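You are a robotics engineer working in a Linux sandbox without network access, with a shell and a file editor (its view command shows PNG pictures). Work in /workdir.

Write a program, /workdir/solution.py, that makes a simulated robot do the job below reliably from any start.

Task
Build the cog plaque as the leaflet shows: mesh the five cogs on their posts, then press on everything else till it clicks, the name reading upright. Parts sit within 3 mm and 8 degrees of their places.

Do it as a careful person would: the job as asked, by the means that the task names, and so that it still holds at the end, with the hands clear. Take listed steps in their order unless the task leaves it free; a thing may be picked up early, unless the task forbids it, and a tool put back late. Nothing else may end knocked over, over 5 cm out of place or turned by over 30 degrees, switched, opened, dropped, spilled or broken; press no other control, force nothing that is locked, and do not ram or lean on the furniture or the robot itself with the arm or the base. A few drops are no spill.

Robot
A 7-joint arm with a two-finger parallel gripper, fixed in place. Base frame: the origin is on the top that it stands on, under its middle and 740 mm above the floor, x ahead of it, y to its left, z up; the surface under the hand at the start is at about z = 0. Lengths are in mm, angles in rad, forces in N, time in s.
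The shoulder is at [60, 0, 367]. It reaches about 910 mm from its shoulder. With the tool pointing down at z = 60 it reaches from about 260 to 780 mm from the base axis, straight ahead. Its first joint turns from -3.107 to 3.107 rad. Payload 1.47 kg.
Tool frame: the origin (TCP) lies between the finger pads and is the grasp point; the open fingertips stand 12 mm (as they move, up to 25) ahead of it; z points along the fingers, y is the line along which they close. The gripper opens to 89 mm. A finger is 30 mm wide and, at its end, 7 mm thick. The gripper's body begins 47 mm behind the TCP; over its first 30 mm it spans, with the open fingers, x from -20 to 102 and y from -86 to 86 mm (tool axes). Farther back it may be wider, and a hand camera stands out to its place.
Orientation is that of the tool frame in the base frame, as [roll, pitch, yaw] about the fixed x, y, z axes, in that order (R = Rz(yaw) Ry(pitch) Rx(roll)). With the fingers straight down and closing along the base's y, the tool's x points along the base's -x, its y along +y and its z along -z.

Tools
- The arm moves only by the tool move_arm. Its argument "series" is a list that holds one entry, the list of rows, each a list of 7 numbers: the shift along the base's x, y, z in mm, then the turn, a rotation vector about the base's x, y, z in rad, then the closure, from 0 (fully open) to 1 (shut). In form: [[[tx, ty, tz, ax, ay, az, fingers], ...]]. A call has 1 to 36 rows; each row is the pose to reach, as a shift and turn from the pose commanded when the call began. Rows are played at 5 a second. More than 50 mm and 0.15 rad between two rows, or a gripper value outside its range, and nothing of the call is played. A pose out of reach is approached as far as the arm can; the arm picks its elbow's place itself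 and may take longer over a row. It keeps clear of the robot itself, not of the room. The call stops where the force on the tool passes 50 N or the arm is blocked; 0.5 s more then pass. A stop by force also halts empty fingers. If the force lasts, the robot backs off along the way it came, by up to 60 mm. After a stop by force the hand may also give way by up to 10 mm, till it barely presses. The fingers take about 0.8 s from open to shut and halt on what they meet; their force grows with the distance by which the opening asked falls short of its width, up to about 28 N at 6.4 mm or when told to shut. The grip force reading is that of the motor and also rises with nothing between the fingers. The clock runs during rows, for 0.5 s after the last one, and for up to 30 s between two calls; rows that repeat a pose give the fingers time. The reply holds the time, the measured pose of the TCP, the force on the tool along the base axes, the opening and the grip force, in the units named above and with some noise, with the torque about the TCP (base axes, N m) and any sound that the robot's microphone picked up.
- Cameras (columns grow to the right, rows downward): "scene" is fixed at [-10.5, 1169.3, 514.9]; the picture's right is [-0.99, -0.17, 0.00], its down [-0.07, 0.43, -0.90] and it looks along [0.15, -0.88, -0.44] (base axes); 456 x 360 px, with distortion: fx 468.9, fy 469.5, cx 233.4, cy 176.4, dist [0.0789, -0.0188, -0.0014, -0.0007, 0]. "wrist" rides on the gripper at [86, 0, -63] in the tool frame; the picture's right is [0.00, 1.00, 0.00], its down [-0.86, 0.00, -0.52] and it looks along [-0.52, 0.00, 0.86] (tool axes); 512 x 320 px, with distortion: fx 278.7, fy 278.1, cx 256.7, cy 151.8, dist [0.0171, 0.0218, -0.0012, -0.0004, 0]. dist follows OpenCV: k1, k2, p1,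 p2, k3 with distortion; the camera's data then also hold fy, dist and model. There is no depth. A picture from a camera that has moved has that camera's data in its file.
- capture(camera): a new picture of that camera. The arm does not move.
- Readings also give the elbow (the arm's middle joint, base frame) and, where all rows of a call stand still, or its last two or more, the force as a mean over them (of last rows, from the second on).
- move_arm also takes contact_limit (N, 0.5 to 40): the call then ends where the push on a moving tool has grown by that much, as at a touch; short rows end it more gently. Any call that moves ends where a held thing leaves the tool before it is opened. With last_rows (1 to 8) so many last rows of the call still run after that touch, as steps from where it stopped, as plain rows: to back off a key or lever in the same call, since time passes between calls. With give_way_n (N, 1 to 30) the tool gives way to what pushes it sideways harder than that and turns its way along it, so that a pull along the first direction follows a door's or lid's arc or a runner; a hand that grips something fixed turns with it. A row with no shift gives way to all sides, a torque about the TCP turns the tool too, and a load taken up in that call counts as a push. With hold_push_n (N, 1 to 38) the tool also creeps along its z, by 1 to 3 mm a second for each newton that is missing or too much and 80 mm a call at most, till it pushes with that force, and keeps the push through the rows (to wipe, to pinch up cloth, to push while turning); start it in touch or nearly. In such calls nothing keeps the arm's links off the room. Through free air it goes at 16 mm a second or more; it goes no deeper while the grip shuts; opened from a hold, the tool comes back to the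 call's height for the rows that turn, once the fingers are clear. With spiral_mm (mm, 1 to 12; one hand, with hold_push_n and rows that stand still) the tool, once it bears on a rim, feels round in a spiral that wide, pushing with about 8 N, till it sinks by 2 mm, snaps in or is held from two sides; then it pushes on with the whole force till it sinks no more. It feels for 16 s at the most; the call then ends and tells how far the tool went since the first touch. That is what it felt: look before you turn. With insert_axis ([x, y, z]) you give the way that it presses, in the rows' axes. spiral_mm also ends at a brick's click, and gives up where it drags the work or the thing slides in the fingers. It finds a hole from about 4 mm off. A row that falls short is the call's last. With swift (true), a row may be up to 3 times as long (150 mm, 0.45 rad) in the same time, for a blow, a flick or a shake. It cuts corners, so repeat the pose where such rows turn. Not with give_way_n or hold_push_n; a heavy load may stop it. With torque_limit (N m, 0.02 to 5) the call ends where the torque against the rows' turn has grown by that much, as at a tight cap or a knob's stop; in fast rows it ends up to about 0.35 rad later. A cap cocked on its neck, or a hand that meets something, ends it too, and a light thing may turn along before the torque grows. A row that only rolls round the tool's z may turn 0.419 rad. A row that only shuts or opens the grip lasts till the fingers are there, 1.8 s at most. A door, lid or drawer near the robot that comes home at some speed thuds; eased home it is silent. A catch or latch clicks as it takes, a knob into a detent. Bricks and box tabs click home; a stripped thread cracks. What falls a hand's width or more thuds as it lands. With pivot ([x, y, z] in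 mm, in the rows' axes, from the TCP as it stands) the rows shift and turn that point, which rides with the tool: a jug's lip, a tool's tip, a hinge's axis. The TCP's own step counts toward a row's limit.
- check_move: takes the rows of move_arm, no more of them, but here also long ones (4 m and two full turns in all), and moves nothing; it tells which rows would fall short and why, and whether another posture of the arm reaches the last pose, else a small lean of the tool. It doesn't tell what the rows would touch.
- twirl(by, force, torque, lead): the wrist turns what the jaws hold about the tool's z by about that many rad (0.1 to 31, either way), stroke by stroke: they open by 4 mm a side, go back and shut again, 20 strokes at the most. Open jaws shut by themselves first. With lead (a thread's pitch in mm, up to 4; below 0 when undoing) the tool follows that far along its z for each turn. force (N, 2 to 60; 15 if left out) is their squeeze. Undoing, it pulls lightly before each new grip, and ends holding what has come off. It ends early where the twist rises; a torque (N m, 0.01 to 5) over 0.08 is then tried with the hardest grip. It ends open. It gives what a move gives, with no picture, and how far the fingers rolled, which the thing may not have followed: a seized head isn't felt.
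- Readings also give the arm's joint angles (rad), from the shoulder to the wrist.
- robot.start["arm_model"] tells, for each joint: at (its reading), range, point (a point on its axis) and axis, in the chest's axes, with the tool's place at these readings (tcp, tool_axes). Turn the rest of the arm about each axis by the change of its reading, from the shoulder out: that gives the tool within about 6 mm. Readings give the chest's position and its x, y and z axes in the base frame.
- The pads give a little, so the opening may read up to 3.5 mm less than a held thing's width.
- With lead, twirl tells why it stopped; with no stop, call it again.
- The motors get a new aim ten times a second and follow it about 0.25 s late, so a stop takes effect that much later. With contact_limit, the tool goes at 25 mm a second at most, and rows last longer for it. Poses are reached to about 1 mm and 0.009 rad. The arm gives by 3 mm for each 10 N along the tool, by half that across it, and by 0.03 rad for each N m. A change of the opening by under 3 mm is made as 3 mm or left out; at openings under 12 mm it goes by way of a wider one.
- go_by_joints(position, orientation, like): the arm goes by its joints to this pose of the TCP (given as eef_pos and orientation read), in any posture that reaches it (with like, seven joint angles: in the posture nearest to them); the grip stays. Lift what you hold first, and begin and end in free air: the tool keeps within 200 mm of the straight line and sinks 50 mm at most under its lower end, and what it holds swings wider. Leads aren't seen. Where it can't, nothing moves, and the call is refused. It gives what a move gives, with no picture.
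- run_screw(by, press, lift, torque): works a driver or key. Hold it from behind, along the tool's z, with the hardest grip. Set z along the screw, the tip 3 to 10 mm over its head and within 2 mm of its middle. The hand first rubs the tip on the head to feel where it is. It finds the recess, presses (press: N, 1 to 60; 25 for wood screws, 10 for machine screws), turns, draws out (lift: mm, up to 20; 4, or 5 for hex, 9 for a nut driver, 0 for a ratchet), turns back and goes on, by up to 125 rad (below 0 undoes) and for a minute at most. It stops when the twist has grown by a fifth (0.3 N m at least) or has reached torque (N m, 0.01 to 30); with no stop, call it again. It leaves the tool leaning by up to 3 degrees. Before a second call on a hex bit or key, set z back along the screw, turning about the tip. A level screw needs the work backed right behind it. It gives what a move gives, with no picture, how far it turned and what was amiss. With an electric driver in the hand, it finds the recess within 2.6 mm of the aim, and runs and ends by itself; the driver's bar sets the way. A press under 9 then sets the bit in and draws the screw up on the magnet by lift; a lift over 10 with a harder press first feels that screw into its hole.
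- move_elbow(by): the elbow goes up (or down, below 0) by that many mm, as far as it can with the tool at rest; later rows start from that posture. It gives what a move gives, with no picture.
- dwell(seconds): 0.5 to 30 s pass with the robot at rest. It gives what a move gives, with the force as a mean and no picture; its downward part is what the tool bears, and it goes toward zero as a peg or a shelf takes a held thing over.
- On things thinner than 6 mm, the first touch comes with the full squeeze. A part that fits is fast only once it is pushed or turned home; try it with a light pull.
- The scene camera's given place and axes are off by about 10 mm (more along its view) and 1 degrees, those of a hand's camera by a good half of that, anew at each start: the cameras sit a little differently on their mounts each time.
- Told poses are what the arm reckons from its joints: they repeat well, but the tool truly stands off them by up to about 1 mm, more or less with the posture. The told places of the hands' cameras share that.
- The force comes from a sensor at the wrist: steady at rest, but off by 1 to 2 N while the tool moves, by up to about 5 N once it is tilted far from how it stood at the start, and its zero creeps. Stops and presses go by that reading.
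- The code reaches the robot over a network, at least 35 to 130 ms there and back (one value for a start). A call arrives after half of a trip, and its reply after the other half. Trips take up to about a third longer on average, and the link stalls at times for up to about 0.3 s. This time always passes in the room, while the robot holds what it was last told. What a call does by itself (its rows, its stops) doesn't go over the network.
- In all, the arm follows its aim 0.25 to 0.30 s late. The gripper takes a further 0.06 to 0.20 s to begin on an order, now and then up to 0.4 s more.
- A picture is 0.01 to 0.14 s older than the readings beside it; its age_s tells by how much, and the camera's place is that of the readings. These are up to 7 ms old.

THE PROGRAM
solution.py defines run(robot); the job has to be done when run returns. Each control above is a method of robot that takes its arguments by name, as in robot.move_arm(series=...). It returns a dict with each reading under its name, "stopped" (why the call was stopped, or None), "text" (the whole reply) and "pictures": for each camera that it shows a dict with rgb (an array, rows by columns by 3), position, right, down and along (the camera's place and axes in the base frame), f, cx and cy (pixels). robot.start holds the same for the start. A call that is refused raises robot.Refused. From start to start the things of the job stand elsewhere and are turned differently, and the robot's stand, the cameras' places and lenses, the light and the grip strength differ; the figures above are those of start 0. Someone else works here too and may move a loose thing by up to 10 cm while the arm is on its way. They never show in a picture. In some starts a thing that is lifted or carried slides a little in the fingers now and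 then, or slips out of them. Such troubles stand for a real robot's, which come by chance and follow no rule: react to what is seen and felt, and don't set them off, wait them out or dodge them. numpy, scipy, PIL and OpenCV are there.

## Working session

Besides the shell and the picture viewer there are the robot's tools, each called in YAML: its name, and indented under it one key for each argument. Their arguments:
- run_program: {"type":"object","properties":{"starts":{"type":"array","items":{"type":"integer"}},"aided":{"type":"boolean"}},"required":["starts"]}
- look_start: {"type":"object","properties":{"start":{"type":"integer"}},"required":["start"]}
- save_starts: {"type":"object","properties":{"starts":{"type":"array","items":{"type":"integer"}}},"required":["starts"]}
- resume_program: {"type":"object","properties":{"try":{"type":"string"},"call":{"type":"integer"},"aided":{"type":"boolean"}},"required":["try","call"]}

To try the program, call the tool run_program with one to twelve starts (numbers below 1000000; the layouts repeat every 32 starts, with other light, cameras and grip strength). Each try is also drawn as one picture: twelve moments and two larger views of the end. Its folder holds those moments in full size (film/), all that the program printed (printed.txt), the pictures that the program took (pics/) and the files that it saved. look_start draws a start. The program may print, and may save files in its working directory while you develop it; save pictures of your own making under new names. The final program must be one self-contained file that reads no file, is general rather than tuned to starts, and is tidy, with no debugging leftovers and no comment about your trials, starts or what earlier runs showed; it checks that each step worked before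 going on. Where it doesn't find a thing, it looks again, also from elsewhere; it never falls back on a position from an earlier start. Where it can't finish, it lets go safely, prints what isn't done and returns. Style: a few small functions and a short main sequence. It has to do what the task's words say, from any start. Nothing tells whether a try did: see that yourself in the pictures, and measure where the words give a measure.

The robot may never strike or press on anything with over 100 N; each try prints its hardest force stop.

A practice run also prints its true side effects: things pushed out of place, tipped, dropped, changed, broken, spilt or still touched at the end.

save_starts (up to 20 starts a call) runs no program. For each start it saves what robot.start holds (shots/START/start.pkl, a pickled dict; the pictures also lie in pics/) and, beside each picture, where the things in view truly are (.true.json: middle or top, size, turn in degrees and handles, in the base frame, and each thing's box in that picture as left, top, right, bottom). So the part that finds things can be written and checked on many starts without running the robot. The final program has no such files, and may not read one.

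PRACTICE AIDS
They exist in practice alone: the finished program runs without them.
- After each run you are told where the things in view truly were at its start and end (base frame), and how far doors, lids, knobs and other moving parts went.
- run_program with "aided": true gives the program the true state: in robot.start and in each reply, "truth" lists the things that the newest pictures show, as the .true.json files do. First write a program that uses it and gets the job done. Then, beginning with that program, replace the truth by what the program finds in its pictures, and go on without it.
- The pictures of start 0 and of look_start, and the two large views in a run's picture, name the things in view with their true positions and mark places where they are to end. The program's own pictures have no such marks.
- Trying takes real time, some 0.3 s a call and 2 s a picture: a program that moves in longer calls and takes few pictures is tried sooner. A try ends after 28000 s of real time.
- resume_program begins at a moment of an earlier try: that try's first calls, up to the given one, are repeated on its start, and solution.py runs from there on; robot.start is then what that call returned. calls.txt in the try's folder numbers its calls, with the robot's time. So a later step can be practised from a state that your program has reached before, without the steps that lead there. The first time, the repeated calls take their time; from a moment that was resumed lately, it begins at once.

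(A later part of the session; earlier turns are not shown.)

```bash
cd /workdir && cat src/40_room.py src/45_parts.py src/47_fit.py
```

```text
# ---------------------------------------------------------------- obstacles

class Block:
    """A box from z = low to high in a pose; with a radius its upright edges are rounded, up to a cylinder."""

    def __init__(self, T, half, low, high, radius=0.0, margin=0.0):
        self.pose = T @ pose(Z * (low + high) / 2)
        self.half, self.radius, self.margin = np.array([*half, (high - low) / 2]), radius, margin

    def distance(self, points):
        q = abs((points - self.pose[:3, 3]) @ self.pose[:3, :3]) - self.half
        flat = np.hypot(np.maximum(q[..., 0], 0), np.maximum(q[..., 1], 0)) + np.minimum(q[..., :2].max(-1), 0) - self.radius
        return np.hypot(np.maximum(flat, 0), np.maximum(q[..., 2], 0)) + np.minimum(np.maximum(flat, q[..., 2]), 0)

    def skin(self):
        """Points that span the block."""
        steps = [np.linspace(-h, h, int(h / 15) + 2) for h in self.half]
        corners = np.stack(np.meshgrid(*steps), -1).reshape(-1, 1, 3)
        points = (corners + self.radius * heading(np.arange(16) * np.pi / 8)).reshape(-1, 3)
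        return apply(self.pose, np.unique(points.round(3), axis=0))


def rod(T, radius, low, high, margin=0.0):
    return Block(T, (0, 0), low, high, radius, margin)


def clearance(balls, blocks):
    """The least room, up to 30 mm, that each set of balls (x, y, z, radius) leaves to the blocks."""
    room = np.full(balls.shape[:-1], 30.0)
    middle = balls[..., :3].mean(tuple(range(balls.ndim - 2)))
    spread = (np.linalg.norm(balls[..., :3] - middle, axis=-1) + balls[..., 3]).reshape(-1, len(middle)).max(0)
    for block in blocks:
        near = np.flatnonzero(block.distance(middle) < spread + block.margin + 30)
        if len(near):
            some = balls[..., near, :]
            room[..., near] = np.minimum(room[..., near], block.distance(some[..., :3]) - some[..., 3] - block.margin)
    return room.min(-1)


def carried(poses, balls):
    """A set of balls at each of several poses."""
    poses = np.asarray(poses)
    centres = balls[:, :3] @ poses[..., :3, :3].swapaxes(-1, -2) + poses[..., None, :3, 3]
    return np.concatenate([centres, np.broadcast_to(balls[:, 3:], centres.shape[:-1] + (1,))], -1)


def hide(shot, hulls, grow=1):
    """Mark as hidden the pixels that some sets of points span, and so many pixels around them."""
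    for points in hulls:
        points = points[(points - shot.eye) @ shot.pose[:3, 2] > 15]
        if len(points) > 2:
            outline = cv2.convexHull(np.round(shot.project(points)).astype(np.int32))
            cv2.fillConvexPoly(shot.hidden, outline, 1)
            cv2.polylines(shot.hidden, [outline], True, 1, 2 * grow + 1)


STAND = [Block(pose([0, 43, 0]), (141, 176), 0, 100, margin=5), rod(pose([60, 0, 0]), 52, 100, 420, 5),
         rod(pose([-90, 180, 0]), 32, 100, 1200, 10)]
MAT_HALF, MAT_TOP = (380, 130), 6.0
RAIL_AT, RAIL_TOP = 345, 18.0
SHEET_HALF, SHEET_LEAN = (210, 149), rad(63)


SHEET_PICTURES = [(0.55, [(-178, 0), (-73, -17), (-89, -78), (-197, -59)]),
                  (0.15, [(-45, 19), (61, 1), (46, -60), (-61, -40)]),
                  (0.05, [(74, 15), (197, 15), (197, -67), (74, -67)])]


def sheet_pose(mat, x, y, yaw=0.0):
    """The middle of the leaflet's sheet, when the middle of its foot stands at this place by the mat."""
    return mat @ pose([x, y, 0], Z * yaw) @ pose(turn=X * SHEET_LEAN) @ pose([0, SHEET_HALF[1], 0])


def find_sheet(shot, mat, step=2.5):
    """The leaflet's pose, from the three dark pictures in its lower row, and how well they fit."""
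    pattern = np.ones((45, 169), np.float32)
    for shade, corners in SHEET_PICTURES:
        cv2.fillConvexPoly(pattern, np.round(np.add(corners, (210, 85)) / step).astype(np.int32), shade)
    pattern = blur(pattern, 1.2)
    best = (-1, None)
    for foot in range(135, 211, 5):
        for yaw in rad(np.arange(-12, 13, 2)):
            middle = sheet_pose(mat, 0, foot, yaw)
            rgb, valid = shot.flatten(middle @ pose([0, -87, 0]), (330, 55), step)
            level = np.log(rgb.mean(2) + 25)
            seen = np.where(valid, level, np.median(level)).astype(np.float32)
            score, at = peak(cv2.matchTemplate(seen, pattern, cv2.TM_CCOEFF_NORMED))
            if score > best[0]:
                best = (score, middle @ pose(X * (at[0] * step - 120)))
    return best[1], best[0]

# ---------------------------------------------------------------- the parts

class Shape:
    """A solid, given by rings from foot to top: (radius or radii round the axis, z, whether the next band is coloured)."""

    def __init__(self, rings, count=48):
        rows = []
        for (r0, z0, paint), (r1, z1, _) in zip(rings, rings[1:]):
            steps = max(1, int((z1 - z0) / 1.5))
            rows += [(r0 + (r1 - r0) * k / steps + np.zeros(count), z0 + (z1 - z0) * k / steps, paint) for k in range(steps)]
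        self.radii = np.array([row[0] for row in rows] + [np.zeros(count)]) + 0.01
        self.levels = np.array([row[1] for row in rows] + [rings[-1][1]]) + np.arange(len(self.radii)) * 1e-4
        self.middle = Z * self.levels[-1] / 2
        grid = self.radii[..., None] * heading(np.arange(count) * 2 * np.pi / count) + self.levels[:, None, None] * Z
        self.points = grid.reshape(-1, 3)
        self.size = np.linalg.norm(self.points - self.middle, axis=1).max()
        after = np.roll(grid, -1, 1)
        self.normals = unit(np.cross(after[1:] - grid[:-1], grid[1:] - after[:-1])).reshape(-1, 3)
        self.centres = ((grid[:-1] + grid[1:] + after[:-1] + after[1:]) / 4).reshape(-1, 3)
        self.paint = np.repeat([row[2] for row in rows], count)
        faces = np.arange(len(self.paint)).reshape(-1, count)
        self.starts = np.vstack([*grid[1:-1], *grid[:-1]])
        self.ends = np.vstack([*after[1:-1], *grid[1:]])
        self.faces = np.array([np.r_[faces[:-1].ravel(), np.roll(faces, 1, 1).ravel()], np.r_[faces[1:].ravel(), faces.ravel()]])
        a, b = self.faces
        self.sharp = (self.paint[a] != self.paint[b]) | ((self.normals[a] * self.normals[b]).sum(1) < 0.5) & (b - a == count)

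    def contains(self, points):
        count = self.radii.shape[1]
        row = np.interp(points[..., 2], self.levels, np.arange(len(self.levels)))
        column = np.arctan2(points[..., 1], points[..., 0]) * count / (2 * np.pi) % count
        radius = ndimage.map_coordinates(np.c_[self.radii, self.radii[:, 0]], [row, column], order=1)
        return np.hypot(points[..., 0], points[..., 1]) < radius - 0.02

    def edges(self, eye, spacing):
        """Evenly spread points on the edges seen from the eye; the way across each; the drop of colour that way;
        and whether the background lies there."""
        front = ((eye - self.centres) * self.normals).sum(1) > 0
        first, second = front[self.faces]
        chosen = np.flatnonzero((first != second) | self.sharp & first & second)
        lengths = np.cumsum(np.linalg.norm(np.cross(self.ends[chosen] - self.starts[chosen], unit(eye)), axis=1))
        share = np.interp(np.arange(spacing / 2, lengths[-1], spacing), np.r_[0, lengths], np.arange(len(chosen) + 1))
        chosen = chosen[share.astype(int)]
        along = self.ends[chosen] - self.starts[chosen]
        points = self.starts[chosen] + along * (share % 1)[:, None]
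        a, b = self.faces[:, chosen]
        outline = front[a] != front[b]
        sight, out = unit(eye - points), unit(self.normals[a] + self.normals[b])
        across = unit(np.cross(along, sight))
        across *= np.sign((across * np.where(outline[:, None], out, self.centres[b] - self.centres[a])).sum(1))[:, None]
        depths = np.linspace(-1, 1, 32) * abs(np.linspace(-1, 1, 32)) * 1.6 * self.size
        hits = self.contains((points + 0.5 * np.where(outline[:, None], across, out))[:, None] + sight[:, None] * depths[:, None])
        free = outline & ~hits.any(1)
        step = np.where(outline, self.paint[np.where(front[a], a, b)] * free, self.paint[a] - self.paint[b])
        seen = ~hits[:, depths > 0.7].any(1)
        return points[seen], across[seen], step[seen], free[seen]


@dataclass(eq=False)
class Kind:
    """A kind of part."""
    name: str
    shape: Shape
    colour: tuple
    least: float            # the agreement with a picture from which it counts as seen
    slices: list            # its bulk, as (radius or half sides, from z, to z)
    band: tuple             # where the pads hold it: (width, from z, to z)
    free: float             # how much of its foot the fingers must leave free
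    rests: tuple = (0,)     # the tilts at which it can lie, in degrees
    count: int = 1
    teeth: int = 0
    post: tuple = None

    def blocks(self, T, margin=0.0):
        peg = [rod(T @ pose(X * CRANK), 2.5, 5, CRANK_TOP, margin)] if self is BRASS else []
        return peg + [Block(T, size, low, high, margin=margin) if np.ndim(size) else rod(T, size, low, high, margin)
                      for size, low, high in self.slices]

    def balls(self):
        points = np.vstack([block.skin() for block in self.blocks(np.eye(4))])
        return np.c_[points, np.zeros(len(points))]


@dataclass(eq=False)
class Part:
    kind: Kind
    pose: np.ndarray

    @property
    def middle(self):
        return apply(self.pose, self.kind.shape.middle)

    def covers(self, point, margin):
        return min(block.distance(point) for block in self.kind.blocks(self.pose)) < margin


def cog(name, teeth, tip, post, colour, least=0.33):
    count = 24 * teeth
    off = abs(wrap(np.arange(count) * 2 * np.pi / count, 2 * np.pi / teeth))
    rim = np.interp(off, [0.5 / tip, 1.7 / (tip - 3), 2.2 / (tip - 6.3)], [tip, tip - 3, tip - 6.3])
    shape = Shape([(0, 0, 0), (3.1, 0, 1), (rim, 0, 1), (rim, 5, 1), (7.9, 5, 1), (7.9, 17, 1), (3.1, 17, 0), (0, 17, 0)], count)
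    return Kind(name + " cog", shape, colour, least, [(tip, 0, 6), (8, 6, 17)], (16, 7, 17), 7.5, teeth=teeth, post=post)


def oblong(x, y, count=160):
    return 1 / abs(heading(np.arange(count) * 2 * np.pi / count)[:, :2] / (x, y)).max(1)


# Colours: hue and its tolerance in degrees, and the least and the greatest depth of colour.
GOLD, COPPER, TEAL, GREY = (-71, 16, 0.55, 9), (-39, 15, 0.33, 9), (181, 30, 0.35, 9), None
PINK, RED, PURPLE = (3, 22, 0.24, 0.75), (1, 16, 0.6, 9), (55, 30, 0.16, 9)
BRASS = cog("brass", 22, 35.5, (-67.5, 8.5), GOLD)
COGS = [BRASS, cog("steel", 10, 17.5, (-24.6, 33), GREY), cog("copper", 17, 28, (6.8, 5), COPPER),
        cog("teal", 12, 20.5, (42.3, 31.8), TEAL), cog("iron", 15, 25, (77.6, 9.3), GREY, 0.25)]
KNOB = Kind("crank knob", Shape([(0, 0, 0), (3, 0, 1), (6, 0, 1), (6, 8, 1), (4.6, 12.5, 1), (4.6, 20, 1), (6.6, 26, 1),
                                 (6.6, 33.5, 1), (5, 36, 1), (0, 36, 1)]),
            RED, 0.45, [(6.5, 0, 36)], (13, 26, 34), 16, rests=(90, 0))
CAP = Kind("rose cap", Shape([(0, 0, 0), (3.5, 0, 1), (9.3, 0, 1), (9.3, 9, 1), (8, 9.3, 1), (8, 11.5, 1), (10.8, 13.5, 1),
                              (9.3, 16, 1), (5.5, 18.3, 1), (0, 19, 1)]),
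           PINK, 0.42, [(9.5, 0, 12), (11.5, 12, 19)], (23, 10, 18), 4, rests=(0, 84, 180), count=5)
PIN = Kind("pearl pin", Shape([(0, 0, 1), (2.3, 0, 1), (2.3, 8, 1), (7.5, 8, 1), (7.5, 17.5, 1), (7.2, 17.5, 0), (6.5, 20.3, 0),
                               (4.8, 22.4, 0), (2.5, 23.6, 0), (0, 24, 0)]),
           GOLD, 0.33, [(2.3, 0, 8), (7.5, 8, 24)], (15, 8, 17.5), 7, rests=(91, 121, 0), count=4)
DIAL = Kind("dial", Shape([(0, 0, 0), (2.5, 0, 1), (17, 0, 1), (17, 10, 1), (15, 10, 0), (0, 10, 0)]),
            GOLD, 0.36, [(17, 0, 10)], (34, 2, 10), 2.5)
NAME = Kind("name plate", Shape([(0, 0, 1), (oblong(28, 12), 0, 1), (oblong(28, 12), 10, 1), (oblong(26.3, 10.4), 10, 0),
                                 (oblong(24.9, 9), 10, 1), (0, 10, 1)], 160),
            PURPLE, 0.3, [((28, 12), 0, 10)], (24, 2, 10), 2.5)
KINDS = [KNOB, CAP, NAME] + [COGS[k] for k in (3, 2, 0)] + [DIAL, PIN, COGS[4], COGS[1]]
COG_SEAT, POST_TOP, CRANK, CRANK_TOP = 5.0, 29.0, 24.0, 13.0
PEGS = [DIAL_AT, (-32, -56), (4, -56)]

# ---------------------------------------------------------------- seeing parts

def ramp(value, width):
    return np.clip(0.5 + value / width, 0, 1)


def likeness(rgb, colour):
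    """How much each pixel has a colour, from 0 to 1."""
    level = np.log(blur(rgb, 0.7) + 8)
    red, blue = level[..., 0] - level[..., 1], level[..., 2] - level[..., 1]
    depth = np.hypot(red, blue)
    if colour is GREY:
        return blur(ramp(red + 1.3 * blue + 0.08, 0.36) * ramp(0.27 - depth, 0.1) * ramp(rgb.mean(2) - 15, 16), 0.8)
    hue, tolerance, least, most = colour
    off = np.degrees(abs(wrap(np.arctan2(blue, red) - rad(hue))))
    return ramp(tolerance - off, 12) * ramp(depth - least, 0.5 * least) * ramp(most - depth, 0.3)


def layers(shot, kind):
    """A picture's brightness in three colours, and its likeness to a kind's colour."""
    if kind.colour not in shot.layers:
        both = np.dstack([np.sqrt(blur(shot.rgb, 0.7) + 6), likeness(shot.rgb, kind.colour)])
        shot.layers[kind.colour] = both.astype(np.float32)
    return shot.layers[kind.colour]


class Outline:
    """The edges that a part at a pose has in a picture."""

    def __init__(self, kind, shot, T):
        points, across, step, free = kind.shape.edges(apply(inv(T), shot.eye), kind.shape.size / 18)
        points, across = apply(T, points), across @ T[:3, :3].T
        pixels = shot.project(points)
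        shift = shot.project(points + across) - pixels
        seen = shot.sees(pixels)
        self.share, self.image = seen.mean(), layers(shot, kind)
        self.points, self.pixels, self.step, self.free = points[seen], pixels[seen], step[seen, None], free[seen]
        self.ways, self.across = unit(shift[seen]), across[seen] * np.linalg.norm(shift[seen], axis=1)[:, None]

    def beside(self, offsets):
        return sample(self.image, self.pixels[:, None] + self.ways[:, None] * offsets[:, None])

    def evidence(self, offsets):
        """How like each edge the picture is, so many pixels across it."""
        drop = self.beside(offsets - 0.9) - self.beside(offsets + 0.9)
        strength = np.linalg.norm(drop[..., :3], axis=2)
        return strength / (strength + 1.5) + 0.8 * self.step * drop[..., 3]


def agreement(kind, shots, T):
    """How well some pictures show a part at a pose: edges in their places and not beside them, its colour not around it."""
    scores = np.zeros(len(shots))
    for k, shot in enumerate(shots):
        edges = Outline(kind, shot, T)
        if edges.share > 0.1:
            like = edges.evidence(np.array([0, -3.0, 3.0]))
            spill = edges.beside(np.array([2.0, 3.5]) / shot.grain(T[:3, 3]))[..., 3].mean(1) * edges.free * (kind.colour is not GREY)
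            scores[k] = (like[:, 0] - 0.5 * like[:, 1:].mean(1) - 0.6 * spill).mean() * min(1, edges.share / 0.6)
    return scores.mean()


def refine(kind, shots, guess, spread, reach=4.0, axes=np.eye(3), start=None):
    """The pose near a guess at which a part's edges meet those in some pictures.

    spread tells how far off the guess may be, along and about the given axes; reach how far to look for edges.
    """
    centre = pose(kind.shape.middle)
    frame = np.kron(np.eye(2), axes)
    prior = frame @ np.diag(1 / np.square(spread)) @ frame.T
    home, T = guess @ centre, (guess if start is None else start) @ centre
    for width in np.r_[np.geomspace(reach, 0.7, 7), 0.5, 0.5]:
        normal, pull = prior.copy(), prior @ np.r_[home[:3, 3] - T[:3, 3], turn_of(home @ inv(T))]
        for shot in shots:
            edges = Outline(kind, shot, T @ inv(centre))
            if edges.share > 0.1:
                window = max(width / shot.grain(T[:3, 3]), 1.0)
                offsets = np.linspace(-2.2, 2.2, 2 * int(3 * window) + 5) * window
                belief = np.exp(7 * edges.evidence(offsets) - 0.5 * (offsets / window) ** 2)
                belief /= belief.sum(1, keepdims=True)
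                mean = belief @ offsets
                weight = 0.15 / (belief @ offsets ** 2 - 0.75 * mean ** 2 + 0.2)
                J = np.c_[edges.across, np.cross(edges.points - T[:3, 3], edges.across)]
                normal += J.T @ (J * weight[:, None])
                pull += J.T @ (weight * mean * 1.3)
        move = np.linalg.solve(normal, pull)
        T = pose(T[:3, 3] + move[:3], move[3:]) @ pose(-T[:3, 3]) @ T
    return T @ inv(centre)


def ground(points, blocks):
    """The height of what lies under some points."""
    heights = np.full(len(points), -100.0)
    for block in blocks:
        level = np.c_[points[:, :2], np.full(len(points), block.pose[2, 3])]
        heights = np.maximum(heights, np.where(block.distance(level) < 0, block.pose[2, 3] + block.half[2], -100))
    return heights


def resting(kind, at, yaw, tilt, floor):
    """A part's pose when it lies this way on the floor, with its middle over a place."""
    T = pose([at[0], at[1], 0], Z * yaw) @ pose(turn=Y * tilt) @ pose(-kind.shape.middle)
    return shifted(T, Z * (ground(np.array([at]), floor)[0] - apply(T, kind.shape.points)[:, 2].min()))


def slid(T, kind, shot, spot):
    """A part's pose, moved sideways onto the line from the camera to a spot."""
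    middle, ray = apply(T, kind.shape.middle), spot - shot.eye
    return shifted(T, shot.eye + ray * (middle[2] - shot.eye[2]) / ray[2] - middle)


def recognise(kind, shots, spot, floor):
    """The best score and pose for a part that the first of some pictures shows at a spot."""
    found = []
    for tilt in rad(kind.rests):
        turns = 4 if kind.teeth else 12 if kind is NAME or 0.1 < tilt < 3 else 1
        for yaw in np.arange(turns) * 2 * np.pi / turns / max(kind.teeth, 1):
            guess = slid(resting(kind, spot, yaw, tilt, floor), kind, shots[0], spot)
            T = refine(kind, shots, guess, [8, 8, 2.5, 0.12, 0.12, 0.4])
            found.append((agreement(kind, shots, T), T))
    return max(found, key=lambda both: both[0])


def sightings(shot, plane, half, kinds, step=1.5):
    """Spots on a plane at which a picture may show a part, as (kind, spot)."""
    rgb, valid = shot.flatten(plane, half, step)
    grey = np.sqrt(blur(rgb.mean(2), 0.6) + 6)
    slope = cv2.Sobel(grey, cv2.CV_32F, 1, 0) + 1j * cv2.Sobel(grey, cv2.CV_32F, 0, 1)
    grain = slope ** 2 / (abs(slope) ** 2 + 6) * valid
    cells = np.arange(-28, 29) * step
    around = cells + 1j * cells[:, None]
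    found = []
    for kind in kinds:
        radius = kind.shape.radii.max()
        tint = (likeness(rgb, kind.colour) * valid).astype(np.float32)
        maps = [] if kind is DIAL else [(blur(tint, 0.5 * radius / step) - blur(tint, 1.5 * radius / step), 0.06 if kind.colour is GREY else 0.1)]
        if kind.teeth or kind is DIAL:
            ring = np.exp(-0.5 * ((abs(around) - radius + (3 if kind.teeth else 1)) / 1.8) ** 2)
            ring = ring / ring.sum() * np.exp(2j * np.angle(around)) * (-1 if kind.teeth else 1)
            maps.append((sum(cv2.filter2D(part(grain).astype(np.float32), -1, part(ring)) for part in (np.real, np.imag)), 0.13))
        for score, least in maps:
            rows, columns = np.nonzero((score == ndimage.maximum_filter(score, int(2 * radius / step))) & (score > least) & valid)
            for k in np.argsort(-score[rows, columns])[:kind.count + 3]:
                cell = np.array([columns[k], rows[k]]) - np.array(score.shape[::-1]) // 2
                found.append((kind, apply(plane, [*(cell * step), 0])))
    return found
```

```bash
cd /workdir && cat src/50_arm.py src/60_cell.py
```

```text
# ---------------------------------------------------------------- the arm

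FULL_GAP = 88.7


def tip_reach(gap):
    """How far the fingertips stand ahead of the TCP."""
    return np.interp(gap, [0, 15, 24, 36, 53, 71, FULL_GAP], [24.8, 25.2, 25.0, 24.4, 22.4, 18.4, 12.2])


def lattice(xs, ys, zs, radius):
    points = np.stack(np.meshgrid(xs, ys, zs), -1).reshape(-1, 3)
    return np.c_[points, np.full(len(points), radius)]


def hand_balls(gap):
    """The hand as balls (x, y, z, radius) in the tool's frame."""
    tip, side = tip_reach(gap), np.array([-1, 1])
    inner = gap / 2
    return np.vstack([
        lattice(np.linspace(-14, 14, 7), np.outer([inner + 1, inner + 6], side).ravel(), [tip - 1], 1),
        lattice(np.linspace(-11.5, 11.5, 5), side * (inner + 3.5), tip - np.array([5, 11]), 3.5),
        lattice(np.linspace(-12.5, 12.5, 6), side * (inner + 12), [tip - 10], 2),
        lattice([-8, 0, 8], side * (inner + 7), tip - np.array([16, 24, 32, 39]), 7),
        lattice([-7, 7], side * (inner + 9), [tip - 46], 11),
        lattice([-6, 6], side * (inner + 18), [tip - 60], 15),
        lattice([-6, 6], side * (inner + 27), [tip - 78], 17),
        lattice([-8, 8], [-36, -12, 12, 36], [-61], 16),
        lattice([-10, 10], [-28, 0, 28], [-88, -120], 28),
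        lattice([-49], [-18, 0, 18], [-88, -106, -124], 9),
        lattice([48, 64, 78], [0], [0], 9) + np.array([[0, 0, -100, 0], [0, 0, -88, 0], [0, 0, -78, 0]]),
        lattice([90], [-5, 5], [-69], 23),
        lattice([0], [0], [-160, -200, -245], 50)])


def finger_hulls(T, gap):
    """The fingers as sets of corner points, each the hull of some cross-sections (width, from y, to y, z)."""
    tip, inner = tip_reach(gap), gap / 2
    pieces = [[(14, inner, inner + 7, tip + 0.3), (15.5, inner, inner + 7.5, tip - 4), (15.5, inner, inner + 7.5, tip - 38)],
              [(14, inner + 4, inner + 10, tip - 16), (14, inner + 4, inner + 15, tip - 40), (14, inner + 2, inner + 15, tip - 50)],
              [(14, inner + 4, inner + 15, tip - 40), (18, 6, 40 + inner / 3, -62)]]
    return [apply(T, [[x, side * y, z] for wide, *ys, z in piece for x in (-wide, wide) for y in ys])
            for side in (-1, 1) for piece in pieces]


class Chain:
    """The arm's kinematics."""

    def __init__(self, start):
        model, chest = start["arm_model"], np.array(start["chest position"])
        self.rest = np.array(model["at"])
        self.limits = np.array(model["range"]).T + [[0.06], [-0.06]]
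        self.points, self.axes = np.array(model["point"]) + chest, unit(np.array(model["axis"]))
        self.tool = pose(model["tcp"] + chest, Rotation.from_matrix(np.transpose(model["tool_axes"])).as_rotvec())
        self.cross = np.cross(np.eye(3), self.axes[:, None])

    def forward(self, joints):
        """For rows of joint angles: the tool's poses, and the joints' points and axes."""
        angles = (np.atleast_2d(joints) - self.rest)[..., None, None]
        turns = np.eye(3) + np.sin(angles) * self.cross + (1 - np.cos(angles)) * (self.cross @ self.cross)
        T = np.tile(np.eye(4), (len(angles), 1, 1))
        points, axes = np.empty((2, len(angles), 7, 3))
        for j in range(7):
            points[:, j] = T[:, :3, :3] @ self.points[j] + T[:, :3, 3]
            axes[:, j] = T[:, :3, :3] @ self.axes[j]
            T[:, :3, :3] = T[:, :3, :3] @ turns[:, j]
            T[:, :3, 3] = points[:, j] - T[:, :3, :3] @ self.points[j]
        return T @ self.tool, points, axes

    def solve(self, target, seeds=None):
        """The elbow-up postures that reach a pose."""
        if seeds is None:
            out = target[:3, 3] - 200 * target[:3, 2] - self.points[0]
            if np.linalg.norm(out) > 740:
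                return np.zeros((0, 7))
            seeds = [[np.arctan2(out[1], out[0]), 0.3, 0, 1.9, twist, bend, 0]
                     for twist, bend in ((0, 1), (1.4, 1), (-1.4, 1), (2.6, 0.7), (-2.6, 0.7), (0, -0.6), (2.6, -0.6), (-2.6, -0.6))]
        joints = np.array(seeds, float).reshape(-1, 7)
        for _ in range(30):
            T, points, axes = self.forward(joints)
            error = np.c_[(target[:3, 3] - T[:, :3, 3]) / 300, turn_of(target @ inv(T))]
            if abs(error).max() < 3e-4:
                break
            J = np.concatenate([np.cross(axes, T[:, None, :3, 3] - points) / 300, axes], 2)
            J[:, 2] = 0
            step = (J @ np.linalg.solve(J.transpose(0, 2, 1) @ J + 5e-4 * np.eye(6), error[..., None]))[..., 0]
            joints += step / np.maximum(1, abs(step[:, :6]).max(1) / 0.5)[:, None]
            joints[:, :6] = np.clip(joints[:, :6], *self.limits[:, :6])
        joints[:, 6] = wrap(joints[:, 6])
        return joints[(abs(error).max(1) < 2e-3) & (abs(joints[:, 6]) < self.limits[1, 6])]

    def balls(self, joints):
        """For rows of joint angles: the forearm and the wrist as balls."""
        T, points, axes = self.forward(joints)
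        wrist, ahead, across = points[:, 5], axes[:, 4], axes[:, 5]
        flange = T[:, :3, 3] - 245 * T[:, :3, 2]
        centres = ([wrist + across * k for k in (-35, 0, 35)] + [(wrist + flange) / 2]
                   + [wrist - ahead * k for k in (70, 140, 210, 280, 340)] + [points[:, 3]])
        radii = [52, 52, 52, 52, 62, 62, 58, 58, 62, 70]
        return np.concatenate([np.stack(centres, 1), np.broadcast_to(np.c_[radii], (len(T), len(radii), 1))], 2)


class Arm:
    """The robot's controls, with the latest readings."""

    def __init__(self, robot):
        self.robot, self.chain = robot, Chain(robot.start)
        self.mount, self.closure, self.clicks = np.eye(4), 0.0, 0
        self.read(robot.start)

    def read(self, reply):
        self.pose = pose(reply["eef_pos"], Rotation.from_euler("xyz", reply["orientation"]).as_rotvec())
        self.joints = np.array(reply["joint angles"])
        self.gap = reply["finger_gap"]
        self.force = np.array(reply.get("mean force", reply["contact_force"]))
        self.clicks += any(line.startswith("heard") and ("snap" in line or "click" in line) for line in reply["text"].split("\n"))
        self.reply = reply
        return reply["stopped"]

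    def rows(self, target, step):
        shift, turn = target[:3, 3] - self.pose[:3, 3], turn_of(target @ inv(self.pose))
        count = int(np.clip(np.ceil(max(np.linalg.norm(shift) / step, np.linalg.norm(turn) / 0.13)), 1, 34))
        return [[*map(float, np.r_[shift, turn] * k / count), self.closure] for k in range(1, count + 1)]

    def line(self, target, step=25, rest=0, **options):
        """Go straight to a pose. Returns why the move was stopped, or None."""
        rows = self.rows(target, step)
        return self.read(self.robot.move_arm(series=[rows + rows[-1:] * rest], **options))

    def settle(self, target, **options):
        """Go straight to a pose and take out what is left of the error."""
        for _ in range(3):
            stopped = self.line(target, **options)
            off = inv(target) @ self.pose
            if stopped or (np.linalg.norm(off[:3, 3]) < 0.25 and np.linalg.norm(turn_of(off)) < 0.006):
                break
        return stopped

    def swing(self, joints, target):
        """Go to a pose by the joints."""
        angles = Rotation.from_matrix(target[:3, :3]).as_euler("xyz")
        return self.read(self.robot.go_by_joints(position=target[:3, 3].tolist(), orientation=angles.tolist(),
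                                                 like=joints.tolist()))

    def fingers(self, gap):
        self.closure = float(np.clip(1 - gap / FULL_GAP, 0, 1))
        self.line(self.pose)

    def shot(self, camera="wrist"):
        return Shot(self.robot.capture(camera=camera)["pictures"][camera], self.mount if camera == "wrist" else np.eye(4))


# ---------------------------------------------------------------- moving about the workplace

CAMERA = pose([86, 0, -63], Y * -0.544) @ pose(turn=Z * np.pi / 2)
YAWS = rad(np.arange(0, 360, 15))


class Cell:
    """The arm and what is known of the things around it."""

    def __init__(self, robot):
        self.arm = Arm(robot)
        self.plaque = self.mat = self.sheet = None
        self.loose, self.fitted = [], []
        self.held = None
        self.white = np.ones(3, np.float32)

    def lay_out(self, plaque):
        self.plaque, self.mat = plaque, shifted(plaque, -Z * PLAQUE_TOP)

    def screens(self):
        """The tall things that block the view."""
        wide = Block(sheet_pose(self.mat, 0, 150), np.add(SHEET_HALF, (100, 0)), -120, 0, margin=10)
        return STAND + [wide if self.sheet is None else Block(self.sheet, SHEET_HALF, -120, 0, margin=10)]

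    def floor(self):
        """The table, the mat with its rail, and the plaque."""
        return [Block(self.mat, (2000, 2000), -100, 0), Block(self.mat, MAT_HALF, -10, MAT_TOP),
                Block(self.mat @ pose(X * RAIL_AT), (13, 110), 0, RAIL_TOP), Block(self.plaque, PLAQUE_HALF, -20, 0)]

    def walls(self):
        """The tall things and the bounds of the work space."""
        return self.screens() + [Block(self.mat @ pose(Y * 820), (2000, 500), 0, 2000),
                                 Block(self.mat @ pose(Y * 680), (2000, 500), 480, 2000),
                                 Block(self.mat @ pose(X * 1130), (500, 2000), 0, 2000)]

    def assembly(self):
        """The posts and what has been fitted."""
        blocks = [rod(self.plaque @ pose([*kind.post, 0]), radius, 0, high, 0.5)
                  for kind in COGS for radius, high in ((7, COG_SEAT), (3, POST_TOP))]
        blocks += [rod(self.plaque @ pose([*at, 0]), 2, 0, 7) for at in PEGS]
        return blocks + [block for part in self.fitted for block in part.kind.blocks(self.plaque @ part.pose, 0.7)]

    def obstacles(self, but=None):
        loose = [block for part in self.loose if part is not but for block in part.kind.blocks(part.pose, 2)]
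        return self.floor() + self.walls() + self.assembly() + loose

    def load(self, gap=None):
        """The hand and what it holds, as balls."""
        balls = hand_balls(self.arm.gap if gap is None else gap)
        return balls if self.held is None else np.vstack([balls, carried(self.held.pose, self.held.kind.balls())])

    def posture(self, poses, blocks):
        """Joint angles for the first of some nearby poses, from which the arm follows them all with room to spare."""
        chain = self.arm.chain
        options = chain.solve(poses[0])
        for joints in sorted(options, key=self.strain):
            track = [joints]
            for T in poses[1:]:
                track += list(chain.solve(T, track[-1]))
            if len(track) == len(poses) and abs(np.diff(track + track[-1:], axis=0)).max() < 1.0:
                if clearance(chain.balls(track), blocks).min() > 0 and clearance(chain.balls(track)[:, :4], STAND).min() > 10:
                    return joints
        return None

    def strain(self, joints):
        """How awkward a posture is, and how far off."""
        awkward = 4 * (joints[5] < 0) + 8 * max(0.25 - abs(joints[5]), 0) + max(abs(joints[4]) - 1.5, 0)
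        return awkward + 0.3 * abs(joints - self.arm.joints).sum()

    def route(self, goal):
        """Postures that lead to the goal with room all the way."""
        chain, blocks, load = self.arm.chain, self.obstacles(), self.load()

        def room(track):
            return np.minimum(clearance(carried(chain.forward(track)[0], load), blocks), clearance(chain.balls(track), blocks) + 8)

        def free(a, b):
            rooms = room(np.linspace(a, b, int(abs(b - a).max() / 0.06) + 3))
            return rooms.min() > min(14, rooms[0] - 1, rooms[-1] - 1)

        def raised(joints):
            T = chain.forward(joints)[0][0]
            inward = -unit((T[:3, 3] - chain.points[0]) * [1, 1, 0])
            found = [chain.solve(shifted(T, Z * up + inward * back), joints)
                     for up, back in ((50, 0), (60, 50), (120, 0), (120, 80), (120, -80), (200, 0), (200, -100))]
            return [[]] + [[q[0]] for q in found if len(q) and free(joints, q[0])]

        start = self.arm.joints
        if free(start, goal):
            return [goal]
        ways = sorted(((a, b) for a in raised(start) for b in raised(goal)), key=lambda way: len(way[0] + way[1]))
        over = [[]] + [[q] for up in (200, 260) for yaw in YAWS[::6]
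                       for q in chain.solve(hand_pose(apply(self.mat, [0, -40, up]), yaw))[:1]]
        for middle in over:
            for first, last in ways:
                stops = [([start] + first)[-1]] + middle + [(last + [goal])[0]]
                if all(free(a, b) for a, b in zip(stops, stops[1:])):
                    return first + middle + last + [goal]
        raise Trouble("there is no free way")

    def travel(self, target, goal):
        """Bring the hand to a pose, in the given posture."""
        arm, start = self.arm, self.arm.joints
        for stop in self.route(goal):
            count = int(abs(stop - start)[:6].max() / 1.3) + 1
            for joints in np.linspace(start, stop, count + 1)[1:]:
                last = np.allclose(joints, goal)
                try:
                    stopped = arm.swing(joints, target if last else arm.chain.forward(joints)[0][0])
                except arm.robot.Refused as refusal:
                    raise Trouble(f"the move was refused: {refusal}") from None
                if stopped:
                    raise Trouble(f"the move was stopped: {stopped}")
            start = stop

    def photo(self, masked=True):
        """A picture from the hand, in balanced colours and with the fingers and the tall things marked as hidden."""
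        shot = self.arm.shot()
        shot.rgb *= self.white
        hide(shot, finger_hulls(self.arm.pose, self.arm.gap))
        if masked:
            hide(shot, [block.skin() for block in self.screens()], 3)
        return shot

    def look(self, point, distance, yaw=None, slant=0.0, aside=0.0, masked=True):
        """A picture of a point: from about this far, with the camera's side facing about this way, slant off the plumb."""
        yaw = yaw_of(self.arm.pose) if yaw is None else yaw
        wishes = sorted((abs(turn) + 2.5 * abs(lean - slant) + farther / 80, turn, lean, farther)
                        for turn in wrap(YAWS) for lean in slant + rad([0, 16, -14, 32]) for farther in (0, 50, -40)
                        if farther >= 0 or distance > 250)
        blocks, load = self.obstacles(), self.load()
        for _, turn, lean, farther in wishes:
            T = hand_pose((0, 0, 0), yaw + turn, 0.544 - lean)
            eye = apply(T @ CAMERA, [0, 0, 0])
            T = shifted(T, point - apply(T @ CAMERA, [aside, -0.08 * distance, distance + farther]))
            sight = np.c_[np.linspace(point + Z * 25, eye + T[:3, 3], 12), np.zeros(12)]
            if clearance(carried(T, load), blocks) < 15 or clearance(sight, self.screens()) < -3:
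                continue
            joints = self.posture([T], blocks)
            if joints is not None:
                try:
                    self.travel(T, joints)
                except Trouble:
                    continue
                return self.photo(masked)
        raise Trouble("there is no place to look from")
```

```bash
cd /workdir && cat src/70_find.py src/72_locate.py src/75_plan.py
```

```text
# ---------------------------------------------------------------- finding things

SPOTS = [(-30, -170), (-250, -170), (-330, -30), (-260, 90), (40, 90), (250, 100), (400, 100), (380, -40), (220, -60)]


def facing_away(plaque):
    """The plaque's outline fits both ways round; the robot stands on the reader's side."""
    return plaque @ pose(turn=Z * np.pi * (inv(plaque)[1, 3] > 0))


def get_bearings(cell):
    """Find the plaque, calibrate the hand's camera on it, and find the leaflet."""
    arm = cell.arm
    cell.lay_out(facing_away(find_plaque(arm.shot("scene"), (150, 0, PLAQUE_TOP), 750, 5)[0]))
    arm.fingers(14)
    shot = cell.look(apply(cell.plaque, [0, -40, 0]), 350, yaw_of(cell.plaque) + np.pi / 2)
    plaque, score = find_plaque(shot, cell.plaque[:3, 3], 330, 2.5)
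    if score < 0.5:
        raise Trouble("the plaque is not found")
    cell.lay_out(facing_away(plaque))
    ahead = yaw_of(cell.plaque) + np.pi / 2
    arm.fingers(FULL_GAP)
    shots = [cell.look(plaque[:3, 3], distance, ahead + rad(turn), rad(slant), aside)
             for distance, turn, slant, aside in ((230, 0, 0, 75), (230, 0, 0, -75), (200, 0, 31, 0),
                                                  (220, 90, 25, 0), (220, -90, 25, 0), (210, -160, 31, 0))]
    arm.mount, plaque = calibrate(shots, cell.plaque)
    cell.lay_out(plaque)
    paper = np.vstack([shot.flatten(plaque @ pose([-70, -45, 0]), (18, 20), 2)[0].reshape(-1, 3) for shot in shots])
    cell.white = (PAPER / np.median(paper / paper[:, 1:2], axis=0)).astype(np.float32)
    for x, turn in ((0, -160), (60, -120), (-60, 0)):
        shot = cell.look(apply(cell.mat, [x, 145, 20]), 400, ahead + rad(turn), rad(25), masked=False)
        sheet, score = find_sheet(shot, cell.mat)
        if score > 0.62:
            cell.sheet = sheet
            break


def search(cell, shot, kinds, around, half):
    """The parts that a picture shows near a point, other than the known ones, as (score, part)."""
    plane = pose([around[0], around[1], cell.mat[2, 3] + 13])
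    found = []
    for kind, spot in sightings(shot, plane, (half, half), kinds):
        known = [part for part in cell.loose + [part for _, part in found] if part.kind is not kind]
        if not any(part.covers(spot, 2) for part in known):
            score, T = recognise(kind, [shot], spot, cell.floor())
            part = Part(kind, T)
            if score > kind.least and not any(other.covers(part.middle, 4) for other in known):
                found.append((score, part))
    return found


def missing(cell):
    have = [part.kind for part in cell.loose + cell.fitted]
    return [kind for kind in KINDS if have.count(kind) < kind.count]


def take_in(cell, shots, scores):
    """Add the parts that some pictures show to the loose ones, keeping the best sighting of each."""
    for shot in shots:
        hide(shot, [block.skin() for block in cell.assembly()], 2)
    for kind in KINDS:
        found = [(scores.get(part, 9), part) for part in cell.loose if part.kind is kind]
        wanted = kind.count - sum(part.kind is kind for part in cell.fitted)
        for shot in shots if wanted else []:
            ahead = shot.pose[:3, 2]
            found += search(cell, shot, [kind], shot.eye - ahead * shot.eye[2] / ahead[2], 300)
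        best = []
        for score, part in sorted(found, key=lambda both: -both[0]):
            if len(best) < wanted and not any(other.covers(part.middle, 6) for other in best):
                best.append(part)
                scores[part] = score
        cell.loose = [part for part in cell.loose if part.kind is not kind] + best


def survey(cell):
    """Look over the whole work place for the loose parts."""
    cell.arm.fingers(14)
    shots = [cell.look(apply(cell.mat, [x, y, 10]), 320) for x, y in SPOTS]
    cell.loose = []
    take_in(cell, shots, {})


def face(shots, T, points):
    """The brightness that some pictures show at points of a part: one array for each picture, NaN where hidden."""
    pixels = [shot.project(apply(T, points)) for shot in shots]
    return np.array([np.where(shot.sees(at), np.log(sample(shot.rgb, at).mean(2) + 10), np.nan) for shot, at in zip(shots, pixels)])


def rays(angles, radii, height, aside=0.0):
    return heading(angles)[:, None] * radii[:, None] + heading(angles + np.pi / 2)[:, None] * aside + Z * height


def long_hand(shots, T):
    """The turn about the dial's axis that brings its y along the long hand."""
    angles = rad(np.arange(0, 360, 2))
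    dark = np.nanmean(face(shots, T, rays(angles, np.arange(6.5, 9.6, 0.5), 10)), axis=(0, 2))
    dark = np.nan_to_num(np.nanmedian(dark) - dark)
    dark = ndimage.gaussian_filter1d(dark - ndimage.median_filter(dark, 21, mode="wrap"), 1.5, mode="wrap")
    return angles[np.argmax(dark)] - np.pi / 2


def underline(shots, T):
    """The turn about the name plate's axis that brings the even, bright bar under the name."""
    lines = np.stack(np.broadcast_arrays(np.linspace(-19, 19, 39), np.array([-7, 7.0])[:, None], 10.0), -1)
    below, above = np.nanmean(np.nanpercentile(face(shots, T, lines), 30, axis=2), axis=0)
    return np.pi * (above > below)


def crank_peg(shots, T):
    """The turn about the brass cog's axis that brings its x to the peg: on a spoke in line with a tooth, and uneven along it."""
    angles, radii = np.arange(BRASS.teeth) * 2 * np.pi / BRASS.teeth, np.arange(17, 26.6, 0.5)
    spokes = [(angles[:, None] + np.arange(6) * np.pi / 3 + off).ravel() for off in (0, 0.22)]
    on, off = (face(shots, T, rays(turns, np.arange(13, 21.0), 6)) for turns in spokes)
    bright = np.nanmean(abs(np.nanmean(on - off, axis=2)).reshape(len(shots), -1, 6), axis=(0, 2))
    pair = np.argsort(-np.nan_to_num(bright))[0] % 11 + np.array([0, 11])
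    along = np.concatenate([face(shots, T, rays(angles[pair], radii, 6, aside)) for aside in (-1.5, 0, 1.5)])
    uneven = np.nanmean(abs(np.diff(along[..., ::2], 2, axis=2)), axis=(0, 2))
    return angles[pair[np.argmax(np.nan_to_num(uneven))]]


def oriented(part, shots):
    """The part with its frame turned to its print or its peg."""
    read = {DIAL: long_hand, NAME: underline, BRASS: crank_peg}.get(part.kind)
    return part if read is None else Part(part.kind, part.pose @ pose(turn=Z * read(shots, part.pose)))


def bedded(part, shots, floor):
    """A part that lies wholly on one level is at one of its resting tilts; its pose is fitted anew with that."""
    kind, axis = part.kind, part.pose[:3, 2]
    points = apply(part.pose, kind.shape.points[::7])
    levels = ground(part.middle + (points - part.middle) * 1.05, floor)
    tilt = np.arccos(np.clip(axis[2], -1, 1))
    rest = rad(kind.rests)[np.argmin(abs(rad(kind.rests) - tilt))]
    if np.ptp(levels) > 1 or abs(tilt - rest) > rad(8 if kind.teeth else 17) or abs(points[:, 2].min() - levels[0]) > 5:
        return part
    hinge = unit(np.cross(Z, axis))
    T = pose(part.middle, hinge * (rest - tilt)) @ pose(-part.middle) @ part.pose
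    T = shifted(T, Z * (levels[0] - apply(T, kind.shape.points)[:, 2].min()))
    return Part(kind, refine(kind, shots, T, [3, 3, 0.1, 0.001, 0.001, 0.2], 1.5))


def examine(cell, part):
    """Look at a loose part from two sides. Returns it as it is now and the pictures, or None if it is not there."""
    kind, arm = part.kind, cell.arm
    cell.loose.remove(part)
    outward = np.arctan2(part.middle[1], part.middle[0] - 60)
    shots = [cell.look(part.middle, 175, outward, rad(12))]
    hide(shots[0], [block.skin() for block in cell.assembly()], 2)
    found = search(cell, shots[0], [kind], part.middle, 130)
    found = [(score - np.linalg.norm(seen.middle - part.middle) / 150, seen) for score, seen in found
             if not any(other.covers(seen.middle, 4) for other in cell.loose)]
    if not found:
        return None
    spot = max(found, key=lambda both: both[0])[1].middle
    shots.append(cell.look(spot, 160, yaw_of(arm.pose) + np.copysign(1.2, arm.joints[6]), rad(42)))
    score, T = recognise(kind, shots, spot, cell.floor())
    if min(agreement(kind, [shot], T) for shot in shots) < 0.7 * kind.least:
        return None
    T = refine(kind, shots, T, [3, 3, 3, 0.15, 0.15, 0.2], 1.5)
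    part = oriented(bedded(Part(kind, T), shots, cell.floor()), shots)
    cell.loose.append(part)
    return part, shots


def locate(cell, kind):
    """A loose part of a kind, freshly measured, and the pictures of it."""
    for _ in range(3):
        for part in sorted((part for part in cell.loose if part.kind is kind), key=lambda part: abs(part.pose[2, 2] - 1)):
            seen = examine(cell, part)
            if seen is not None:
                return seen
        survey(cell)
    raise Trouble(f"no {kind.name} is found")

# ---------------------------------------------------------------- planning grips and landings

@dataclass(eq=False)
class Seat:
    """Where a part belongs: its pose on the plaque, the turns it may have there, and how high above it first touches."""
    kind: Kind
    pose: np.ndarray
    turns: np.ndarray
    rise: float
    left: float = 0.0       # how far above its place the hand may leave it


@dataclass(eq=False)
class Grip:
    pose: np.ndarray        # the tool's, in the part's frame
    opening: float
    cost: float
    key: tuple


def pad_places(kind, pitch, direct):
    """Poses of the tool on a part at one pitch, with how well the pads hold it, best first."""
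    width, low, high = kind.band
    tip, turn = tip_reach(width), hand_pose(Z * (low + high) / 2, 0, pitch)
    places = np.array([turn @ pose([-across, 0, deep - tip]) for across in (0, -5, 5, -9, 9, -12, 12) for deep in np.arange(0, 13, 0.5)])
    line = carried(inv(places), lattice([0], [0], np.linspace(low, high, 8), 0))
    inside = np.minimum(tip - line[..., 2], 15 - abs(line[..., 0]))
    lowest = carried(places, lattice([-15, 15], [0], [tip], 0))[..., 2].min(1)
    cost = -np.clip(inside, 0, 4).mean(1) + 0.02 * abs(line[..., 0].mean(1)) - 0.02 * inside.mean(1)
    good = (inside.max(1) > 2.2) & ((lowest >= kind.free) | (not direct and not kind.teeth))
    order = np.argsort(cost)
    return places[order[good[order]]], cost[order[good[order]]]


def grips(cell, part, direct):
    """The ways in which the hand has room to take a part, best first; direct ones leave its foot free."""
    kind, down = part.kind, -part.pose[2, :3]
    tilt = np.arccos(np.clip(part.pose[2, 2], -1, 1))
    turns = np.array([0, np.pi]) if kind is NAME else np.arctan2(down[1], down[0]) + YAWS
    pitches = rad([0, 15, -15, 30, -30, 45, 66, 78, 84]) if direct else np.outer([tilt, -tilt], [1, 1, 1, 1]).ravel() + rad([0, 15, -15, 30] * 2)
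    blocks, found = cell.obstacles(but=part), []
    own = kind.blocks(part.pose, 1)[:1] if kind is BRASS else []
    for pitch in pitches:
        places, costs = pad_places(kind, pitch, direct)
        for turn in turns if len(places) else []:
            poses = part.pose @ pose(turn=Z * turn) @ places
            lean, roll = np.arccos(-np.clip(poses[0, 2, 2], -1, 1)), np.arcsin(abs(poses[0, 2, 1]))
            if lean > rad(52) or roll > rad(26):
                continue
            for spare in (12, 6):
                balls = hand_balls(kind.band[0] + spare)
                room = clearance(carried(poses, balls), blocks + own)
                fits = np.flatnonzero(room > -0.2)
                back = poses[fits[:1]] @ np.array([pose(-Z * k) for k in (8, 20, 40)])[:, None]
                if len(fits) and clearance(carried(back, balls), blocks).min() > 0:
                    sides = clearance(carried(poses[fits[0]] @ pose(-Z * 3), balls), blocks + own)
                    cost = costs[fits[0]] + 1.5 * lean + 2 * roll + 0.1 * (12 - spare) - 0.4 * min(sides, 3)
                    found.append(Grip(pose(turn=Z * turn) @ places[fits[0]], kind.band[0] + spare, cost, (pitch, costs[fits[0]])))
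                    break
    return sorted(found, key=lambda grip: grip.cost)


def landing(cell, held, ends, above, blocks):
    """Of some end poses for a held part, the one that the hand and the arm reach best, with the joints above it; or None."""
    tools = np.array(ends) @ inv(held.pose)
    ups = np.array([pose(Z * up) for up in np.linspace(0, above, 5)])[:, None]
    room = clearance(carried(ups @ tools, hand_balls(held.kind.band[0] + 6)), blocks).min(0)
    outward = np.arctan2(tools[:, 1, 3], tools[:, 0, 3] - 60)
    cost = -np.minimum(room, 4) + 0.6 * abs(wrap(np.arctan2(tools[:, 1, 0] + tools[:, 1, 2], tools[:, 0, 0] + tools[:, 0, 2]) - outward))
    best = []
    for k in np.argsort(cost):
        joints = cell.posture([ups[-1, 0] @ tools[k], tools[k]], blocks) if room[k] > 0 else None
        if joints is not None:
            best.append((cost[k] + cell.strain(joints), ends[k], joints))
            if len(best) > 2:
                break
    return min(best, key=lambda option: option[0])[1:] if best else None


def seat_landing(cell, held, seat, but=None):
    ends = [cell.plaque @ seat.pose @ pose(Z * seat.left, Z * turn) for turn in seat.turns]
    return landing(cell, held, ends, seat.rise - seat.left + HOVER, cell.obstacles(but))


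def rest_landing(cell, held, but=None):
    """A free, flat spot at which the part can be set down, upright if it can be done and else lying."""
    kind, blocks = held.kind, cell.obstacles(but)
    spots = apply(cell.mat, [[x, y, MAT_TOP] for x in (-300, -260, -220, -190, 190, 220, 260) for y in range(-80, 81, 40)])
    room = clearance(np.c_[spots + Z * 10, np.full(len(spots), kind.shape.size + 15)][:, None], blocks[2:])
    order = np.argsort(abs(np.hypot(spots[:, 0] - 60, spots[:, 1]) - 470) / 20 - room)
    for tilt in [0] * (kind is not PIN) + [rad(90)] * (max(kind.rests) > 0):
        for spot in [spots[k] for k in order[:4] if room[k] > 0]:
            if tilt:
                outward, x = np.arctan2(spot[1], spot[0] - 60), inv(held.pose)[:2, 2]
                ends = [resting(kind, spot, outward + turn, tilt, blocks[:2]) @ pose(turn=-Z * np.arctan2(x[1], x[0])) for turn in rad(np.arange(-75, 76, 25))]
            else:
                ends = [pose(spot, Z * turn) for turn in YAWS]
            found = landing(cell, held, [shifted(end, Z * 0.5) for end in ends], 30, blocks)
            if found is not None:
                return found
    return None


def choose_grip(cell, part, seat):
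    """A grip with which a part can go straight to its seat, or else to a better resting place; the joints before it; which."""
    blocks = cell.obstacles(but=part)
    for direct in (True, False):
        lands, options = {}, []
        for grip in grips(cell, part, direct):
            T, held = part.pose @ grip.pose, Part(part.kind, inv(grip.pose))
            if options and grip.cost > min(options, key=lambda option: option[0])[0] or len(options) > 5:
                break
            key = grip if direct and len(seat.turns) == 1 else grip.key
            joints = cell.posture([T @ pose(-Z * APPROACH), T, shifted(T, Z * LIFT)], blocks) if lands.get(key, True) else None
            if joints is None:
                continue
            if key not in lands:
                lands[key] = seat_landing(cell, held, seat, part) if direct else rest_landing(cell, held, part)
            if lands[key]:
                options.append((grip.cost + 0.5 * cell.strain(joints), grip, joints, direct))
        if options:
            return min(options, key=lambda option: option[0])[1:]
    raise Trouble(f"the {part.kind.name} cannot be gripped")


APPROACH, LIFT, HOVER = 35, 35, 14
```

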